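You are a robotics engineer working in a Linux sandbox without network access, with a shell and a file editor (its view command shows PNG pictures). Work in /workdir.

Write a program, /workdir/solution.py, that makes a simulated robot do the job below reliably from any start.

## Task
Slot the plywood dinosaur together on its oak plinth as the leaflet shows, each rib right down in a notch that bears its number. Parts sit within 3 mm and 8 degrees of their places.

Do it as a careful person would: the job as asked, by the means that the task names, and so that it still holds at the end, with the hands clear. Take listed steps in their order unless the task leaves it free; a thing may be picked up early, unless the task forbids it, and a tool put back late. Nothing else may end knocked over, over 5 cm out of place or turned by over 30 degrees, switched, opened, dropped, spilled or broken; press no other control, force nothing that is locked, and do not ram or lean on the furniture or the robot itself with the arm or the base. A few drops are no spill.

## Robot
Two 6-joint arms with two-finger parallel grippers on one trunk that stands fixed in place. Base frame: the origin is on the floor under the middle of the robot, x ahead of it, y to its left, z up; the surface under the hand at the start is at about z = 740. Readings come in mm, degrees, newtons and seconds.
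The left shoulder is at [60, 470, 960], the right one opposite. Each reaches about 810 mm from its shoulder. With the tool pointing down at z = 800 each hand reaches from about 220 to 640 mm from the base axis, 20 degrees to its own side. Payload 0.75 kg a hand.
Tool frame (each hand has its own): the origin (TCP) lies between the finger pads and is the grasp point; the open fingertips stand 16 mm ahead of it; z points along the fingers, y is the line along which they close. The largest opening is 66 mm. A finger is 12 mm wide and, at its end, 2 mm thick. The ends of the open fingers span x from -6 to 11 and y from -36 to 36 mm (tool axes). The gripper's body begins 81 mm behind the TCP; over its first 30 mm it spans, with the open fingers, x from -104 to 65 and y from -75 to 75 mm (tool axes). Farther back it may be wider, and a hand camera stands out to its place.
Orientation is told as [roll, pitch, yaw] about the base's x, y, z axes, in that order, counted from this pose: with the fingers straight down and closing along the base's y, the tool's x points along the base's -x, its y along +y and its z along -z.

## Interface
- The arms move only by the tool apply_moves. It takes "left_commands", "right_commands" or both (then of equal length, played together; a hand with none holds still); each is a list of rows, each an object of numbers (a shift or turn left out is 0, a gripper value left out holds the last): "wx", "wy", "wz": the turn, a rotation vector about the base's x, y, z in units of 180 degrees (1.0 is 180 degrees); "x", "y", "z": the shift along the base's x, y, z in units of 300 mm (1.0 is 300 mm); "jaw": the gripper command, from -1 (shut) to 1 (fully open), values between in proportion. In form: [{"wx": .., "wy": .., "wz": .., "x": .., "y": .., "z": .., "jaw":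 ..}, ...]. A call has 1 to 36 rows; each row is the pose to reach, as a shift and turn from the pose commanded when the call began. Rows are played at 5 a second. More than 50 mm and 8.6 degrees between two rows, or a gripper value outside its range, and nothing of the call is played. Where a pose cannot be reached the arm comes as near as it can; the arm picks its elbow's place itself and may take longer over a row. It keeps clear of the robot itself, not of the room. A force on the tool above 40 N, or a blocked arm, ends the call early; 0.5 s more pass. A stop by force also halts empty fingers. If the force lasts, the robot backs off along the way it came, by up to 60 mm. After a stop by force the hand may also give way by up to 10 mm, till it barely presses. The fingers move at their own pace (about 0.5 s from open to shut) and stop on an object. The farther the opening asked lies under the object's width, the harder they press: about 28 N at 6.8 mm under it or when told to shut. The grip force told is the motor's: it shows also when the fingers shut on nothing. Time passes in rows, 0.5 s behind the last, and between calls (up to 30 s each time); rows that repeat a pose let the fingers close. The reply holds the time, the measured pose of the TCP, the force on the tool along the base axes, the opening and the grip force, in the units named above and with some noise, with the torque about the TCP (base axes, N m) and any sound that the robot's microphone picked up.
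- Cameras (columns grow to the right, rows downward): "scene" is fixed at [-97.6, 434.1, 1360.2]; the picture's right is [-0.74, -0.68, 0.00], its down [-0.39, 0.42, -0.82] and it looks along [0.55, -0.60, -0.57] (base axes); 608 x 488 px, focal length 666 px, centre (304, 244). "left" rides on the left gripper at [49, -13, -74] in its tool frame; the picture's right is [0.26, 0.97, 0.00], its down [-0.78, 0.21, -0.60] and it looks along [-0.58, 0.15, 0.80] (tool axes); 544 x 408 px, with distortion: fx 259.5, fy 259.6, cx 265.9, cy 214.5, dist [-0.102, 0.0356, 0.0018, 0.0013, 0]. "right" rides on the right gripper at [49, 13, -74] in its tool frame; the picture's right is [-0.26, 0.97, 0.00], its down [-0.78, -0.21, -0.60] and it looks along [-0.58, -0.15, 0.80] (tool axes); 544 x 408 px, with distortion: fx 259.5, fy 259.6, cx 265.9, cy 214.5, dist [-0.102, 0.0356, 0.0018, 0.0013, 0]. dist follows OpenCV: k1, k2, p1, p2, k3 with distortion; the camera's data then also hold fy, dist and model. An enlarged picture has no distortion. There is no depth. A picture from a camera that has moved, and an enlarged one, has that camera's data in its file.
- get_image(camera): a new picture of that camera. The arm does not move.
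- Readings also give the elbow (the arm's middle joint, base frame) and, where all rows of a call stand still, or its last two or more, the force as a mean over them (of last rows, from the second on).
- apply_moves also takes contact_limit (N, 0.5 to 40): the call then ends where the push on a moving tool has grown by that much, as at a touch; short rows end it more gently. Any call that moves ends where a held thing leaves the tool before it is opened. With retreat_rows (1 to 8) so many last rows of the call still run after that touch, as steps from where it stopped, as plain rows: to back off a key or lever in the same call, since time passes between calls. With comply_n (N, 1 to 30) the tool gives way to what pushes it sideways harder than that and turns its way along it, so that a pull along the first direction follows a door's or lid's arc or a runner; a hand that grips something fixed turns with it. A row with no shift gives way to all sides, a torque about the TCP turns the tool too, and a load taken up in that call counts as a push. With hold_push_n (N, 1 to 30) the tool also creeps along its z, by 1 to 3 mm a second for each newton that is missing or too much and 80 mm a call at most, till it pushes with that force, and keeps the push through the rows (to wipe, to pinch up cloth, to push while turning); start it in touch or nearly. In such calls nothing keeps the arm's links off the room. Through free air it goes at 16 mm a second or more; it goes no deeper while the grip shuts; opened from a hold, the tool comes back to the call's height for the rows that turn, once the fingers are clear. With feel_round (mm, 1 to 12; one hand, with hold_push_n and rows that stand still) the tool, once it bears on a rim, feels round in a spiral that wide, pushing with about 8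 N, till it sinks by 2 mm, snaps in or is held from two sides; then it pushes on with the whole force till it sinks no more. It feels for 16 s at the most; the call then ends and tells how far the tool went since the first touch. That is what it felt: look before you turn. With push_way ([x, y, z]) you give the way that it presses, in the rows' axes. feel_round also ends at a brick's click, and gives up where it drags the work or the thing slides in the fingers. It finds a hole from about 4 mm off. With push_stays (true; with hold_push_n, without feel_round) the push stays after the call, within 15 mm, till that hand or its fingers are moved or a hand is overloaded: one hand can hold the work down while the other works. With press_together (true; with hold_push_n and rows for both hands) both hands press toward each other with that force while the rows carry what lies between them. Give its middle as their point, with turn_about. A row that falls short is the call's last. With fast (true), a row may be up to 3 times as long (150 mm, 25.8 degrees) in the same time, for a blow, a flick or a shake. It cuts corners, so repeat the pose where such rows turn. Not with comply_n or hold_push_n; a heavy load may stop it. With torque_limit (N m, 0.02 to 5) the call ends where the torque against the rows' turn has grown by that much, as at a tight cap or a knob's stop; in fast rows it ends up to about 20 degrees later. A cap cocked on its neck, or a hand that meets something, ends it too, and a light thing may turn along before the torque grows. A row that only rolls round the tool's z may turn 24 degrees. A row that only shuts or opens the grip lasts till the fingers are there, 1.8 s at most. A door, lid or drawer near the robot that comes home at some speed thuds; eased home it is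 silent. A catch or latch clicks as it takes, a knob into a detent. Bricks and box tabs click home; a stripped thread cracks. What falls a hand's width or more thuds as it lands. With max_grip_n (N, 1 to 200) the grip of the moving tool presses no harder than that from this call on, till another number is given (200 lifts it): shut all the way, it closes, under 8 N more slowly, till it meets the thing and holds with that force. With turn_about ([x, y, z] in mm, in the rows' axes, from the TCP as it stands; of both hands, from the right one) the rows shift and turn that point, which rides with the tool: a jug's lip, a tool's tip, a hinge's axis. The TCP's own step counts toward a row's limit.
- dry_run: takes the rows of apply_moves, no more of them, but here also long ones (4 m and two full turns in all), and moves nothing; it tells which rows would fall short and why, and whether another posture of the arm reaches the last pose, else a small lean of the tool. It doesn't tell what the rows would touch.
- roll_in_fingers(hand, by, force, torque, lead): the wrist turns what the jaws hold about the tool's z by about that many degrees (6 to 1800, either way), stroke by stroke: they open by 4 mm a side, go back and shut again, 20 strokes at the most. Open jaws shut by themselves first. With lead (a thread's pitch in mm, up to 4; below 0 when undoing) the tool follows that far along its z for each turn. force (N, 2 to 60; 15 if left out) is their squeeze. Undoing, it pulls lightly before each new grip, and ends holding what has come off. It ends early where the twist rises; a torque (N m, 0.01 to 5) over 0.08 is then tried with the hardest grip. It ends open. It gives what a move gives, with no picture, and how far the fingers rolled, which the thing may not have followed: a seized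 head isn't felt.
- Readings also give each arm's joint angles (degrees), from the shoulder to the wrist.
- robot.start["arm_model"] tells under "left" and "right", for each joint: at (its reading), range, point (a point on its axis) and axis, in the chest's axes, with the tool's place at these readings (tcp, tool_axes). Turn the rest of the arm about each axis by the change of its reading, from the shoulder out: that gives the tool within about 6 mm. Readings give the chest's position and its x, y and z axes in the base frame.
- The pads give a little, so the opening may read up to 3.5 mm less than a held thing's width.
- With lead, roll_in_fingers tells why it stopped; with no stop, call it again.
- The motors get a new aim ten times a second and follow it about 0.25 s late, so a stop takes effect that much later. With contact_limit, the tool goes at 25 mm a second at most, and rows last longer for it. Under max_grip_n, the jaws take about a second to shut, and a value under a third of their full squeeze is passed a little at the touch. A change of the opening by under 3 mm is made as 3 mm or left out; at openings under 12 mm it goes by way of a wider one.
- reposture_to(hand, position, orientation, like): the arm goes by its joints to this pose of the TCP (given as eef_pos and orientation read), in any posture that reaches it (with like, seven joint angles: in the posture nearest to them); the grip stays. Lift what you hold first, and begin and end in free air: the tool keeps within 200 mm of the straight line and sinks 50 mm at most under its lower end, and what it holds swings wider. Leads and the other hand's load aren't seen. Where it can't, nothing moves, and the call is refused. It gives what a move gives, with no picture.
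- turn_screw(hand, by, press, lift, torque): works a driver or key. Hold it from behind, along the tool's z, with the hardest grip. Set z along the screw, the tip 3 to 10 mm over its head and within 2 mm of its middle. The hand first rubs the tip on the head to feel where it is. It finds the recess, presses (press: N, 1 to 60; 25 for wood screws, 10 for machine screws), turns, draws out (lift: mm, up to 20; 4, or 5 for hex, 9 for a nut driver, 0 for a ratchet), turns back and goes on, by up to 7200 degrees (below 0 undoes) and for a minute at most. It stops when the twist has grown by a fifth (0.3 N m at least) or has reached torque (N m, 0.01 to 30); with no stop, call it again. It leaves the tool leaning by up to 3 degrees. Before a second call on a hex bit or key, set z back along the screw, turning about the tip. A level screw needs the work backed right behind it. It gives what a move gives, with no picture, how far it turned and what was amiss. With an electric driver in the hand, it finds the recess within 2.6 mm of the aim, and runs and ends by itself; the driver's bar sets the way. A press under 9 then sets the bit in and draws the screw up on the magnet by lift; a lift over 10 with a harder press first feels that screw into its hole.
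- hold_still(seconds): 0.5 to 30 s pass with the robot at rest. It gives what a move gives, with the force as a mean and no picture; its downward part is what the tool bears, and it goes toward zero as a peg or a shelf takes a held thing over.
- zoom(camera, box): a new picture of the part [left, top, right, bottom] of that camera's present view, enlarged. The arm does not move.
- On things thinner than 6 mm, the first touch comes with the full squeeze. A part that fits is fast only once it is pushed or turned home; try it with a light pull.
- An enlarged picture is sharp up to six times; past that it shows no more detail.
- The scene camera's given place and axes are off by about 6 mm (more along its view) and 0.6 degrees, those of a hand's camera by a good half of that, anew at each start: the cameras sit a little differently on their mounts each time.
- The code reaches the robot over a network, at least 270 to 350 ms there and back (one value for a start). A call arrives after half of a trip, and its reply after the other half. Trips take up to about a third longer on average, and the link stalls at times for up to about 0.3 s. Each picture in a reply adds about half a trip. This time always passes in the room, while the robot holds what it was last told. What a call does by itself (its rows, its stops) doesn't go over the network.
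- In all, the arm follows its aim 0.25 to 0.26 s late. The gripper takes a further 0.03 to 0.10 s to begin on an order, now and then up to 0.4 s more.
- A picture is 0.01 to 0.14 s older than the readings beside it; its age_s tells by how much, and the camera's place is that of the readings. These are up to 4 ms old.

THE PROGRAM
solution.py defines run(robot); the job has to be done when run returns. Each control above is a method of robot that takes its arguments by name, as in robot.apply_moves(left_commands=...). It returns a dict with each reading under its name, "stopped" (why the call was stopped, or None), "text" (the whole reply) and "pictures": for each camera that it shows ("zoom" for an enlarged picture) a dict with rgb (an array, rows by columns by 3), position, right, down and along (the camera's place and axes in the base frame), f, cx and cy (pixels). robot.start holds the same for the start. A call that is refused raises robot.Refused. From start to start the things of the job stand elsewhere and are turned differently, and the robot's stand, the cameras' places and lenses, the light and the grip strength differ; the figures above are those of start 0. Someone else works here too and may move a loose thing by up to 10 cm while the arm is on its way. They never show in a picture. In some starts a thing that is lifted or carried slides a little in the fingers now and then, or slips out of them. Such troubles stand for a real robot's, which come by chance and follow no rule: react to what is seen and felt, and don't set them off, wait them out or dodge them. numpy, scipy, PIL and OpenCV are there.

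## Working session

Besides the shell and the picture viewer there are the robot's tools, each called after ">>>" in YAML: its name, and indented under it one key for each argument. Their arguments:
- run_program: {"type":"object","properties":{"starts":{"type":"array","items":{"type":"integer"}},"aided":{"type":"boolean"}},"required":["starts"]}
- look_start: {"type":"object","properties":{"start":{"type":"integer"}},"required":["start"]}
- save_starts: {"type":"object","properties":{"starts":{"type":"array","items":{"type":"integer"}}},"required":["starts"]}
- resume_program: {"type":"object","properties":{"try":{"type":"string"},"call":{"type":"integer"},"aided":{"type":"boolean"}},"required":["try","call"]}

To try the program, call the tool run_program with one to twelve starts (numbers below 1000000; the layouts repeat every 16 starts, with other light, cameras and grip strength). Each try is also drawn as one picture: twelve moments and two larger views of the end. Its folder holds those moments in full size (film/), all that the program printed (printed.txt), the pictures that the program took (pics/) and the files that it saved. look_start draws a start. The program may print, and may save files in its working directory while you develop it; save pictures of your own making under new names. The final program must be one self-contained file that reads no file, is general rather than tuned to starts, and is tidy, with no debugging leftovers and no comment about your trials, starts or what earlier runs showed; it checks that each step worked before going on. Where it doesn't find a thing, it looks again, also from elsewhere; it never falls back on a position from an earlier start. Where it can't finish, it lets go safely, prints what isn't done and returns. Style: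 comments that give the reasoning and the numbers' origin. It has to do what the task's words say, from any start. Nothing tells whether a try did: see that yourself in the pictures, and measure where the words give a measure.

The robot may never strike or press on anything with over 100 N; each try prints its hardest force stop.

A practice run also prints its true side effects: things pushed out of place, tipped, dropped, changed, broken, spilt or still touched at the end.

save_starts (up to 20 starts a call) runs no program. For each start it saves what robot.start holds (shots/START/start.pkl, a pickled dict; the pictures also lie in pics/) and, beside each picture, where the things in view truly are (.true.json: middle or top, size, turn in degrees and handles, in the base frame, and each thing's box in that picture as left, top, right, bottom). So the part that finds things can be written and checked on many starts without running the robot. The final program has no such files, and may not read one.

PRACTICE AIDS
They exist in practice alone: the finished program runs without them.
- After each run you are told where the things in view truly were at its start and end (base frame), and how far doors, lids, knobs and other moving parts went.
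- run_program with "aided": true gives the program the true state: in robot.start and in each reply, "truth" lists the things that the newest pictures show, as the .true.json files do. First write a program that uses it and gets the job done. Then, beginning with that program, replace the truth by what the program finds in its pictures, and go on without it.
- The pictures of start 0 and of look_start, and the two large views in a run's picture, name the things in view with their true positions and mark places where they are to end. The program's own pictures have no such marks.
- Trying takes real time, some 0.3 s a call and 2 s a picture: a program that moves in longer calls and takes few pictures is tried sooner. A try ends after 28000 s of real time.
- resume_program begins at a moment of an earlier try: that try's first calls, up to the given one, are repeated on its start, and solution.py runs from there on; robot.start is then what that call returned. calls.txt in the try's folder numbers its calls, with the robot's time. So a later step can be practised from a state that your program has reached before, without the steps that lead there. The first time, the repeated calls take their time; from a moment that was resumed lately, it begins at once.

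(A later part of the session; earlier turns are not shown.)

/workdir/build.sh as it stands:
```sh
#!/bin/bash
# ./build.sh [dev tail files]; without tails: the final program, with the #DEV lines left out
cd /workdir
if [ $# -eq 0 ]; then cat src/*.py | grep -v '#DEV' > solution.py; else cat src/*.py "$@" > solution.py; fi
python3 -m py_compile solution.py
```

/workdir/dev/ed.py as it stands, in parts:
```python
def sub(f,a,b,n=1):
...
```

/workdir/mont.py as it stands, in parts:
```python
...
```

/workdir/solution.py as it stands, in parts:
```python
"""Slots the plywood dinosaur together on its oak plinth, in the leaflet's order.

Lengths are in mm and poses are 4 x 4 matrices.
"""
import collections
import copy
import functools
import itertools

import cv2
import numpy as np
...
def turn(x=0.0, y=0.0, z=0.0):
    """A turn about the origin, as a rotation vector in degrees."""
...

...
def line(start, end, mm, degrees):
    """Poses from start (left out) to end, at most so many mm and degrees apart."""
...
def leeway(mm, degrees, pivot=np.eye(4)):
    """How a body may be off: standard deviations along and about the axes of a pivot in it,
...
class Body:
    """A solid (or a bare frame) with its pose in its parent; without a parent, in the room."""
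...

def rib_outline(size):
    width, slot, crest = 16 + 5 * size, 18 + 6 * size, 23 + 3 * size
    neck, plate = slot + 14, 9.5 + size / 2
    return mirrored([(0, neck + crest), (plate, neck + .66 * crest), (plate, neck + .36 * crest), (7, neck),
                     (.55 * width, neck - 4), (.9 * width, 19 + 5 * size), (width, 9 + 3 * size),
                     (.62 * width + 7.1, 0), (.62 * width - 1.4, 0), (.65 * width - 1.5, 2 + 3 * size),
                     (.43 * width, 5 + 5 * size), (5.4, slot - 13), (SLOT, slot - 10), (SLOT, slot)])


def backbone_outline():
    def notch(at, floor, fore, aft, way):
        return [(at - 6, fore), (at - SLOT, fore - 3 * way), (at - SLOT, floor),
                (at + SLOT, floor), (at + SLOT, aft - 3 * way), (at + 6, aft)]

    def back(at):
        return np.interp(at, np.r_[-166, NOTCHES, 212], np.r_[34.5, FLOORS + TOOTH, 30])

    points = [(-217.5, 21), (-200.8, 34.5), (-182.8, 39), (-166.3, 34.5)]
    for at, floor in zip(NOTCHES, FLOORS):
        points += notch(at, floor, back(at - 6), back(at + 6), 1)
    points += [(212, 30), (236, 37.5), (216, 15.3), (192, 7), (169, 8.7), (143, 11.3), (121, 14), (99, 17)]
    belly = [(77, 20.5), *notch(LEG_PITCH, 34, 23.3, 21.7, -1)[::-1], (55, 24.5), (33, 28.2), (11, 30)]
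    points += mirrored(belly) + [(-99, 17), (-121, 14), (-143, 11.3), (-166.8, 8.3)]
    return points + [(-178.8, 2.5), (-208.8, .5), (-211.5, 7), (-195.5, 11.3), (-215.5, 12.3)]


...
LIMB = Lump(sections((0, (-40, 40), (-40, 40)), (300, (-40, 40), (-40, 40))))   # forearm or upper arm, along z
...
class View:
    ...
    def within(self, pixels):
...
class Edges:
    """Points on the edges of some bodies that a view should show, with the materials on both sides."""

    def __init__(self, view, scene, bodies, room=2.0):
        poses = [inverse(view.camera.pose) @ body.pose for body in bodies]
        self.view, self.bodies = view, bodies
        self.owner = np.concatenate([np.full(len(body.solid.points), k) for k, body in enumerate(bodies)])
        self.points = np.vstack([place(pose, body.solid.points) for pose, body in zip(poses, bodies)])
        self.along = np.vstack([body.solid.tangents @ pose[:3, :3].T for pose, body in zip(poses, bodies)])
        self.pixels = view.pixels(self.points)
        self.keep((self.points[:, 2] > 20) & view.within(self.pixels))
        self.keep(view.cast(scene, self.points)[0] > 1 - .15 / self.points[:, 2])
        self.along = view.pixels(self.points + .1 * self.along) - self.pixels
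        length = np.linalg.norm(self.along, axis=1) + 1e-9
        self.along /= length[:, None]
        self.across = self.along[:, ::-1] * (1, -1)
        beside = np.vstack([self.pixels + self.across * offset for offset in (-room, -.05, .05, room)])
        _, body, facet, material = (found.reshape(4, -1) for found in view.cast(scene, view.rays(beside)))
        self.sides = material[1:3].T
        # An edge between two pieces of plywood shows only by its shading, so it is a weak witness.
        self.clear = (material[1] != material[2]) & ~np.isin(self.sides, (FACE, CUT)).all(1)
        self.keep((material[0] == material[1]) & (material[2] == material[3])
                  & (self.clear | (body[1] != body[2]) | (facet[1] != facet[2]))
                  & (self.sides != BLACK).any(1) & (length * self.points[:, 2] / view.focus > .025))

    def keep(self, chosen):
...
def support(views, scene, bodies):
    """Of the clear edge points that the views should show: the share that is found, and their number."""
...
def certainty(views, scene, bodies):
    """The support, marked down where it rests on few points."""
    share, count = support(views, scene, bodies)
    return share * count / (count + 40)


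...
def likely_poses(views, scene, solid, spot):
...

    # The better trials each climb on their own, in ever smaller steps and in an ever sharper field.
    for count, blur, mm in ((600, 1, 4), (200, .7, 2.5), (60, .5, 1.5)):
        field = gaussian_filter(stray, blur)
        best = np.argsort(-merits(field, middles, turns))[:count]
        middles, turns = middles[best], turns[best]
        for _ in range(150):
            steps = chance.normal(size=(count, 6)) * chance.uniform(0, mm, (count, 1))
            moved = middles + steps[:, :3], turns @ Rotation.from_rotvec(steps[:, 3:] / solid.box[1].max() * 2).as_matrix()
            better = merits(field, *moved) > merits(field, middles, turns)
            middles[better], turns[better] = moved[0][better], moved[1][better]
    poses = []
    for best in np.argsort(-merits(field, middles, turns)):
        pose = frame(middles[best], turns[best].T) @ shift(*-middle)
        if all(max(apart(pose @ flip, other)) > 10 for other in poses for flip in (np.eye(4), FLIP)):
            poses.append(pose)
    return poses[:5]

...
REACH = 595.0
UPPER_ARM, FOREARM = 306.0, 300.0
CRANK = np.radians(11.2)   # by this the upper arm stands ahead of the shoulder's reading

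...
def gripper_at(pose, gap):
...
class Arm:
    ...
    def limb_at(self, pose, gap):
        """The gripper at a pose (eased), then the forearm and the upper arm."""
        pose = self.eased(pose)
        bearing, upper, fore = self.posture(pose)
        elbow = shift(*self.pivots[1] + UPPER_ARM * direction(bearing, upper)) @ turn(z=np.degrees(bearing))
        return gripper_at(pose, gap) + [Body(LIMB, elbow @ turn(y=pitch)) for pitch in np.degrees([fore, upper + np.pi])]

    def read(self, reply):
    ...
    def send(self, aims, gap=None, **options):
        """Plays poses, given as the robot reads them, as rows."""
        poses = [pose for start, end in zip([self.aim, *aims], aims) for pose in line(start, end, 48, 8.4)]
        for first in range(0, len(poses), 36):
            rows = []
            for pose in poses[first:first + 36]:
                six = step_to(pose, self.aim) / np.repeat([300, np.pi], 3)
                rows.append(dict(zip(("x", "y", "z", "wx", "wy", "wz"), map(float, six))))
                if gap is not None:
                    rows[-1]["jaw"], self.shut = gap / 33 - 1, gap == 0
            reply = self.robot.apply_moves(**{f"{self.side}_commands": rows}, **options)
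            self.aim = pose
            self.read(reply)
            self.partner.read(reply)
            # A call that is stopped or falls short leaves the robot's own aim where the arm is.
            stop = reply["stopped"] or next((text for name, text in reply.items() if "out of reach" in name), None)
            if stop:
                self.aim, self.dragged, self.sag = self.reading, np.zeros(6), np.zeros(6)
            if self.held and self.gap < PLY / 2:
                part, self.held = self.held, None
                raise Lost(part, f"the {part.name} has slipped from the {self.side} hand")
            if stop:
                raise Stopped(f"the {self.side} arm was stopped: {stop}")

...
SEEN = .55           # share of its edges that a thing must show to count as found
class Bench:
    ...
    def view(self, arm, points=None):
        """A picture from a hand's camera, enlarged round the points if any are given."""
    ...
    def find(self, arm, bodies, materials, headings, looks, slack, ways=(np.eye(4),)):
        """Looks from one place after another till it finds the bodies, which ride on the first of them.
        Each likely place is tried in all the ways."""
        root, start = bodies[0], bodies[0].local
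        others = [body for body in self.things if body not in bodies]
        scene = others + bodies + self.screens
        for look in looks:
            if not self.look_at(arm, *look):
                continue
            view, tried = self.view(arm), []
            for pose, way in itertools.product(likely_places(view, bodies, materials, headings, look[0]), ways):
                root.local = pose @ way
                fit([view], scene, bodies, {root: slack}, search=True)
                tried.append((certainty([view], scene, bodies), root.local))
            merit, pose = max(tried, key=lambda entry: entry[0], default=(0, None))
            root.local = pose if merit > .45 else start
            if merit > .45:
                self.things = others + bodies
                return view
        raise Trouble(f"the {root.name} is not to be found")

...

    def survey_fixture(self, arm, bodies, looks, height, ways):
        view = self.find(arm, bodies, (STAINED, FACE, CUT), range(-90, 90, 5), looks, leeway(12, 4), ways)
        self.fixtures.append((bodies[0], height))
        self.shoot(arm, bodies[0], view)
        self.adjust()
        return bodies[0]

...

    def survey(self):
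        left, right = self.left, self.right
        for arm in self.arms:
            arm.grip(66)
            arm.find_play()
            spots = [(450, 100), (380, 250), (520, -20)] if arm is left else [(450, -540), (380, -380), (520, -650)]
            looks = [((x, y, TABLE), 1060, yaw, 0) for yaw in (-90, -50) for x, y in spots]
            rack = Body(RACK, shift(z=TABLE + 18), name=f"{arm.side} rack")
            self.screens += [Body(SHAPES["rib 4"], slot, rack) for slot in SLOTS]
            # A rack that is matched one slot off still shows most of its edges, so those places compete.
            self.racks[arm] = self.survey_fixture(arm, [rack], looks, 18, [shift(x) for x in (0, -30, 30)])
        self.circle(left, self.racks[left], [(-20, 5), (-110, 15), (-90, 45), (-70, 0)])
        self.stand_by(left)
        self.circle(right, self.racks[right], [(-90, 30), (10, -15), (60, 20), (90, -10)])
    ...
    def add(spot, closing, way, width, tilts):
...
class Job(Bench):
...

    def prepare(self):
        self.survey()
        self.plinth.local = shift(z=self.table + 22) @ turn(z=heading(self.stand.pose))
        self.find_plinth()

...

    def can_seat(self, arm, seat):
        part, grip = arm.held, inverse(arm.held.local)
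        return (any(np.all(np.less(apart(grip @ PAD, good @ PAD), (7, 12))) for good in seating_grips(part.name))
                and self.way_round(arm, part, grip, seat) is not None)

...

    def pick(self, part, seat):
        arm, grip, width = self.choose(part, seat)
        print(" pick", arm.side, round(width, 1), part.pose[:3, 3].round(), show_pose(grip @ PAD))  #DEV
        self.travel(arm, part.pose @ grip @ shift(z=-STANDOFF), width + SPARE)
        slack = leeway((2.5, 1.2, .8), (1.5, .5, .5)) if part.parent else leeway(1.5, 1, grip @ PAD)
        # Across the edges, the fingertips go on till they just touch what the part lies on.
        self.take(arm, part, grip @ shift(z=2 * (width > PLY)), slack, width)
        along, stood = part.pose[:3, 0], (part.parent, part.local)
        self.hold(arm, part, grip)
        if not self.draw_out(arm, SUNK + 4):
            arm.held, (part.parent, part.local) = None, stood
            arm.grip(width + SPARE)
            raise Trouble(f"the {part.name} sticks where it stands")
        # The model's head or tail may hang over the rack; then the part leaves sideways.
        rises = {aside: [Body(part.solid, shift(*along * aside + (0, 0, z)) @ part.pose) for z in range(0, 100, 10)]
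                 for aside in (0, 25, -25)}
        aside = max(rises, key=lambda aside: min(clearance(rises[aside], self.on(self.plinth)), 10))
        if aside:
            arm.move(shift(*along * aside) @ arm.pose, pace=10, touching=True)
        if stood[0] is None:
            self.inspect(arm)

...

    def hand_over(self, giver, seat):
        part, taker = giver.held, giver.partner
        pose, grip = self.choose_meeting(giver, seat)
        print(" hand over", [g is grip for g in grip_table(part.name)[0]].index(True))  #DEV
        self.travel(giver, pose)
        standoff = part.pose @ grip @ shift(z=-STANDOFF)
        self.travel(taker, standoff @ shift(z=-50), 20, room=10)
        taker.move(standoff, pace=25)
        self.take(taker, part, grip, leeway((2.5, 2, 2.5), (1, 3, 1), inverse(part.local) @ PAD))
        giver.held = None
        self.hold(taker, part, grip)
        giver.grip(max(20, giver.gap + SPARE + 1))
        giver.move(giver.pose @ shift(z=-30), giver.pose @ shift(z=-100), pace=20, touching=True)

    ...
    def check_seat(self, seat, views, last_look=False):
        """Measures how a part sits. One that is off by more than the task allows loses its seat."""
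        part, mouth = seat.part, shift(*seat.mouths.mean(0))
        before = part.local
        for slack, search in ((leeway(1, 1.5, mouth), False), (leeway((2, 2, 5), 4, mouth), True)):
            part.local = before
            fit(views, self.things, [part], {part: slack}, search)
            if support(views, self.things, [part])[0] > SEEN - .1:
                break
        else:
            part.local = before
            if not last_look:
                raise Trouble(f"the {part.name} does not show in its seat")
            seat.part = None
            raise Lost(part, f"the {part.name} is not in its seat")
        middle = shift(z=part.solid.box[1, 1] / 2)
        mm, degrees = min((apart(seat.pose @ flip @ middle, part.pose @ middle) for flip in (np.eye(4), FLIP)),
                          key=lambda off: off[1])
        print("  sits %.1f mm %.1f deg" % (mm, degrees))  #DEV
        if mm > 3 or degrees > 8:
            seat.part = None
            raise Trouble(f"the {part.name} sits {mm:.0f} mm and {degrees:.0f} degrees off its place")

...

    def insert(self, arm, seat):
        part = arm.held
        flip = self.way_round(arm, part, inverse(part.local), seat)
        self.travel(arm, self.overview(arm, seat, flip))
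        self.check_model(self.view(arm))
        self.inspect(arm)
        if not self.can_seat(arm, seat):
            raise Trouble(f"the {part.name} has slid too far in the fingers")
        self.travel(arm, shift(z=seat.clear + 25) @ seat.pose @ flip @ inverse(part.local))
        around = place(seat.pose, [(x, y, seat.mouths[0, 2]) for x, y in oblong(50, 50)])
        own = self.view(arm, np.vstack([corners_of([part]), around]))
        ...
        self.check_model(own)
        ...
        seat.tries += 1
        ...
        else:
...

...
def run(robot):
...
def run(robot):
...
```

View /tmp/m.jpg

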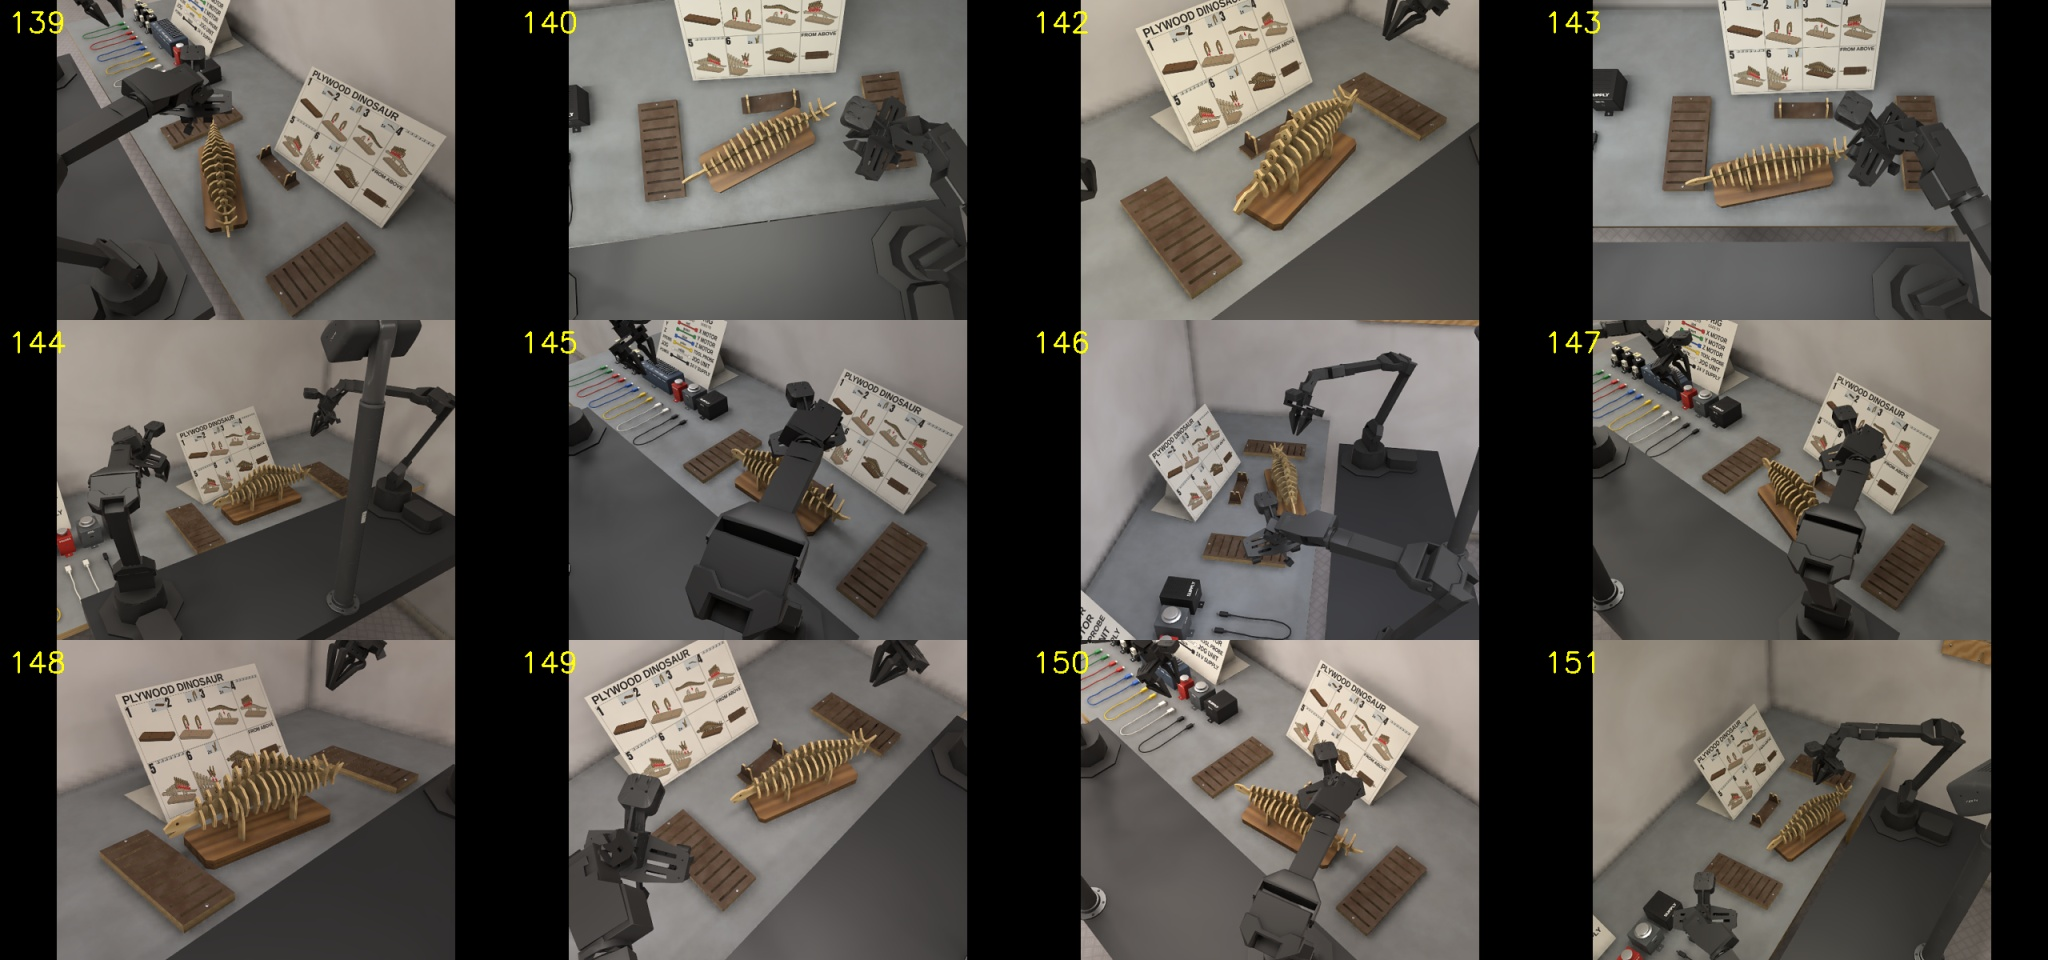

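```bash
cd /workdir; ./build.sh; awk 'length>120{print FILENAME":"FNR": "length}' solution.py; grep -n -i -E 'trial|start [0-9]|starts|\bruns?\b|debug|DEV|TODO|SPY|REC\b|show_pose|open\(' solution.py | cut -c1-170; python3 - <<'E'
import ast,collections,re
src=open('solution.py').read(); t=ast.parse(src)
names=collections.Counter(re.findall(r'[A-Za-z_]\w*',src))
defs=set()
for n in ast.walk(t):
    if isinstance(n,(ast.FunctionDef,ast.ClassDef)): defs.add(n.name)
    if isinstance(n,ast.alias): defs.add((n.asname or n.name).split('.')[0])
    if isinstance(n,ast.Attribute) and isinstance(n.ctx,ast.Store): defs.add(n.attr)
for n in t.body:
    if isinstance(n,ast.Assign):
        for x in ast.walk(n.targets[0]):
            if isinstance(x,ast.Name): defs.add(x.id)
print('unused',[d for d in defs if names[d]<2])
for f in ast.walk(t):
    if isinstance(f,ast.FunctionDef):
        st={x.id for x in ast.walk(f) if isinstance(x,ast.Name) and isinstance(x.ctx,ast.Store)}|{a.arg for a in f.args.args}
        ld={x.id for x in ast.walk(f) if isinstance(x,ast.Name) and isinstance(x.ctx,ast.Load)}
        u=st-ld-{'_','self'}
        if u: print(f.name,u)
print('no doc',[f.name for f in ast.walk(t) if isinstance(f,ast.FunctionDef) and not ast.get_docstring(f) and f.end_lineno-f.lineno>8])
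E
wc solution.py; cat dev/ed.py; ls pics | head -30
```

```text
solution.py:625: 123
solution.py:807: 121
97:    """How a body may be off: standard deviations along and about the axes of a pivot in it,
495:    trials = chance.normal(size=(6000, slopes.shape[1]))
496:    # The best trials breed, in ever narrower steps and with ever less allowance in pixels.
499:        columns = np.clip(np.rint(trials @ slopes.T).astype(int) + reach, 0, 2 * reach)
500:        merit = eased[np.arange(len(table)), columns].mean(1) - .003 * (trials ** 2).sum(1)
501:        trials = np.repeat(trials[np.argsort(-merit)[:30]], 70, 0)
502:        trials[1:] += chance.normal(size=trials[1:].shape) * scatter
503:    return trials[0]
607:    # Each trial starts with one of its points on a likely spot; every other one lies flat.
618:    # The better trials each climb on their own, in ever smaller steps and in an ever sharper field.
918:        """Runs in along a short way till a point, given in the tool's frame, stops within so many mm
920:        side, so every joint takes a run-up; then runs differ by only 0.7 mm, and each corrects the next."""
922:        run = np.copysign(np.maximum(np.abs(end - start), np.radians([.25, .6, .8, .4, .6, .4])), end - start)
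925:            self.follow([end - share * run for share in (1, 1, .75, .5, .25, 0, 0)])
1271:                    trial = Body(shape, part.local, part.parent)
1272:                    row[column] = support(views[part.parent], others + [trial], [trial])[0]
1416:        """Finds the plinth with all that stands on it. Its x axis runs toward the tail."""
1906:def run(robot):
unused []
no doc ['backbone_outline', 'run', '__init__', '__init__', '__init__', 'survey', 'pick', 'hand_over', 'insert']
  1920  12886 101097 solution.py
def sub(f,a,b,n=1):
    s=open(f).read(); assert s.count(a)==n,(f,a[:60],s.count(a)); open(f,'w').write(s.replace(a,b))
def cut(f,a,z,b):
    "replaces from the start of a up to the start of z"
    s=open(f).read(); assert s.count(a)==1,(f,a,s.count(a)); i=s.index(a); j=s.index(z,i+1) if z else len(s); open(f,'w').write(s[:i]+b+s[j:])
H='src/00_head.py';S='src/10_solids.py';K='src/20_kit.py';V='src/30_vision.py';A='src/40_arm.py';B='src/50_bench.py';J='src/60_job.py'
m.png
```

```bash
cd /workdir; cp solution.py /tmp/before.py; python3 - <<'E'
import re,sys
sys.path.insert(0,'dev')
from ed import *
s=open(V).read(); s=s.replace('trials','guesses').replace('Each trial starts with','Each guess begins with'); open(V,'w').write(s)
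sub(B,'''                    trial = Body(shape, part.local, part.parent)
                    row[column] = support(views[part.parent], others + [trial], [trial])[0]''',
'''                    guess = Body(shape, part.local, part.parent)
                    row[column] = support(views[part.parent], others + [guess], [guess])[0]''')
sub(H,'''"""Slots the plywood dinosaur together on its oak plinth, in the leaflet's order.

Lengths are in mm and poses are 4 x 4 matrices.
"""''','''"""Slots the plywood dinosaur together on its oak plinth, in the leaflet's order.

The joints have 0.6 mm of slack, while the arms' readings are off by millimetres and degrees. So the
program keeps a model of everything on the table, fits that model's edges to the hand cameras' pictures,
and calibrates both arms against it. Then, for each seat in turn, it picks the part, passes it to the
other hand where reach or grip ask for that, measures how it lies in the fingers, lowers it in by feel
and measures how it sits.

Lengths are in mm and poses are 4 x 4 matrices.
"""''')
sub(K,'''def rib_outline(size):
''','''def rib_outline(size):
    """An arch with a slot in its crown and a plate on top; all its measures grow evenly with its number."""
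''')
sub(K,'''def backbone_outline():
''','''def backbone_outline():
    """From the snout along the back to the tail's tip, and home along the belly. Notches have 3 mm chamfers."""
''')
sub(V,'''    """Points on the edges of some bodies that a view should show, with the materials on both sides."""
''','''    """Points on the edges of some bodies that a view should show, with the materials on both sides.
    A point counts if no other edge comes within room pixels of it."""
''')
sub(V,'''        self.keep((self.points[:, 2] > 20) & view.within(self.pixels))
''','''        # In the picture, and not hidden by anything more than 0.15 mm ahead of it.
        self.keep((self.points[:, 2] > 20) & view.within(self.pixels))
''')
sub(V,'''        self.keep((material[0] == material[1]) & (material[2] == material[3])
''','''        # Left out: edges within the black gripper, and those foreshortened to under a quarter.
        self.keep((material[0] == material[1]) & (material[2] == material[3])
''')
sub(V,'''    """The support, marked down where it rests on few points."""''','''    """The support, marked down where it rests on few points: 40, the rim of a small rib, count half."""''')
sub(V,'''            moved = middles + steps[:, :3], turns @ Rotation.from_rotvec(steps[:, 3:] / solid.box[1].max() * 2).as_matrix()
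''','''            swings = Rotation.from_rotvec(steps[:, 3:] / solid.box[1].max() * 2).as_matrix()
            moved = middles + steps[:, :3], turns @ swings
''')
sub(A,'''        return gripper_at(pose, gap) + [Body(LIMB, elbow @ turn(y=pitch)) for pitch in np.degrees([fore, upper + np.pi])]
''','''        links = [Body(LIMB, elbow @ turn(y=pitch)) for pitch in np.degrees([fore, upper + np.pi])]
        return gripper_at(pose, gap) + links
''')
sub(A,'''        """Runs in along a short way till a point, given in the tool's frame, stops within so many mm
        of that line. Friction leaves a joint anywhere in its play unless it always comes from the same
        side, so every joint takes a run-up; then runs differ by only 0.7 mm, and each corrects the next."""''',
'''        """Comes in along a short way till a point, given in the tool's frame, stops within so many mm
        of that line. Friction leaves a joint anywhere in its play unless it always comes from the same
        side, so every joint takes a run-up. That repeats to 0.7 mm, so each miss can correct the next aim."""''')
sub(A,'''        run = np.copysign(''','''        run_up = np.copysign(''')
sub(A,'''end - share * run for''','''end - share * run_up for''')
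sub(A,'''        """Plays poses, given as the robot reads them, as rows."""''',
'''        """Plays poses, given as the robot reads them, as rows just within its 50 mm and 8.6 degrees."""''')
sub(A,'''UPPER_ARM, FOREARM = 306.0, 300.0
''','''UPPER_ARM, FOREARM = 306.0, 300.0   # between the axes of the robot's arm model
''')
sub(B,'''    def survey_fixture(self, arm, bodies, looks, height, ways):
''','''    def survey_fixture(self, arm, bodies, looks, height, ways):
        """Finds a thing of stained wood whose top lies at a height over the table, and calibrates on it."""
''')
sub(B,'''    def survey(self):
        left, right = self.left, self.right
''','''    def survey(self):
        """Finds both racks and the backbone's stand between them, and calibrates on them. The stand and
        the left rack are seen by both arms, which ties the two together."""
        left, right = self.left, self.right
''')
sub(B,'''            spots = [(450, 100), (380, 250), (520, -20)] if arm is left''','''            # The work lies ahead and to the right, with a rack at either end; each look covers 600 mm.
            spots = [(450, 100), (380, 250), (520, -20)] if arm is left''')
sub(B,'''        Each likely place is tried in all the ways."""''','''        Each likely place is tried in all the ways. From this far, a little less than SEEN has to do."""''')
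sub(J,'''    def prepare(self):
''','''    def prepare(self):
        """The leaflet's step 1. The head is to point the way it does on its stand, which spares a turn."""
''')
sub(J,'''    def can_seat(self, arm, seat):
''','''    def can_seat(self, arm, seat):
        """Whether the part lies in the fingers near enough to a seating grip, and the arm gets it there."""
''')
sub(J,'''    def pick(self, part, seat):
''','''    def pick(self, part, seat):
        """Takes a part out of its slot, or up from where it has fallen."""
''')
sub(J,'''        slack = leeway((2.5, 1.2, .8), (1.5, .5, .5)) if part.parent''','''        # A part in a slot can slide along it and lean a little.
        slack = leeway((2.5, 1.2, .8), (1.5, .5, .5)) if part.parent''')
sub(J,'''    def hand_over(self, giver, seat):
''','''    def hand_over(self, giver, seat):
        """Passes the part to the other hand. The giver opens only when the taker has it by its true width."""
''')
sub(J,'''    def insert(self, arm, seat):
''','''    def insert(self, arm, seat):
        """Checks that the model stands as it did and how the part is held, slots it in, and checks its seat."""
''')
sub(J,'''        if mm > 3 or degrees > 8:
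''','''        if mm > 3 or degrees > 8:   # the task's own limits
''')
sub(J,'''def run(robot):
''','''def run(robot):
    """Builds the dinosaur, and ends with empty hands clear of it whether that has worked or not."""
''')
E
./build.sh; awk 'length>120{print FILENAME":"FNR": "length}' solution.py; diff /tmp/before.py solution.py | grep -c '^>' ; python3 - <<'E'
import ast
def norm(f,ren={}):
    t=ast.parse(open(f).read())
    for n in ast.walk(t):
        if isinstance(n,(ast.FunctionDef,ast.ClassDef,ast.Module)) and ast.get_docstring(n): n.body=n.body[1:]
        if isinstance(n,ast.Name): n.id=ren.get(n.id,n.id)
    return ast.unparse(t).split('\n')
import difflib
a=norm('/tmp/before.py',{'trials':'guesses','trial':'guess','run':'run_up'}); b=norm('solution.py')
print('\n'.join(l[:170] for l in difflib.unified_diff(a,b,n=0,lineterm='')))
E
ls runs/052_start140/pics | head -5; ls runs/052_start140/pics | wc -l
```

```text
47
--- 
+++ 
@@ -481 +481,2 @@
-            moved = (middles + steps[:, :3], turns @ Rotation.from_rotvec(steps[:, 3:] / solid.box[1].max() * 2).as_matrix())
+            swings = Rotation.from_rotvec(steps[:, 3:] / solid.box[1].max() * 2).as_matrix()
+            moved = (middles + steps[:, :3], turns @ swings)
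@@ -624 +625,2 @@
-        return gripper_at(pose, gap) + [Body(LIMB, elbow @ turn(y=pitch)) for pitch in np.degrees([fore, upper + np.pi])]
+        links = [Body(LIMB, elbow @ turn(y=pitch)) for pitch in np.degrees([fore, upper + np.pi])]
+        return gripper_at(pose, gap) + links
000_left.json
000_left.png
000_right.json
000_right.png
000_scene.json
292
```

```bash
cd /workdir; ls shots | head -30; ls -S runs/00[0-3]*/pics/*zoom.png 2>/dev/null | head -20
```

```text
0
1
10
11
12
13
135
14
15
2
3
4
5
6
7
8
9
runs/002_start1/pics/004_zoom.png
runs/002_start1/pics/001_zoom.png
runs/002_start1/pics/002_zoom.png
runs/002_start1/pics/005_zoom.png
runs/002_start1/pics/006_zoom.png
runs/002_start1/pics/003_zoom.png
runs/002_start1/pics/007_zoom.png
runs/002_start1/pics/008_zoom.png
runs/003_start0/pics/069_zoom.png
runs/003_start0/pics/070_zoom.png
runs/003_start0/pics/073_zoom.png
```

```bash
cd /workdir; python3 mont.py /tmp/m.png 4 .45 runs/002_start1/pics/00[1-8]_zoom.png; python3 -c "
from PIL import Image; print(Image.open('runs/002_start1/pics/001_zoom.png').size)"
```

```text
(608, 488)
```

View /tmp/m.png

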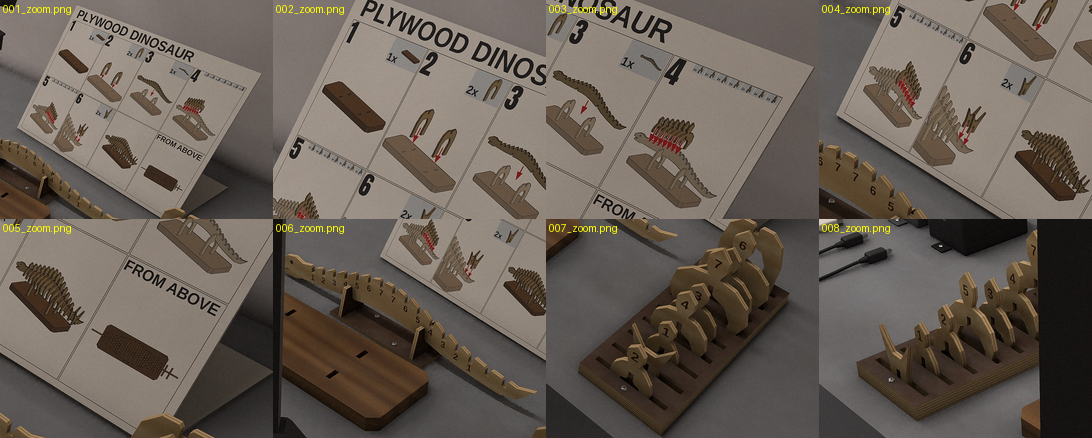

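```bash
cd /workdir; ./build.sh; cp solution.py tidy_053.py; md5sum solution.py
```

```text
a3bcf5366b33fd2f5ac6383b0c94e919  solution.py
```

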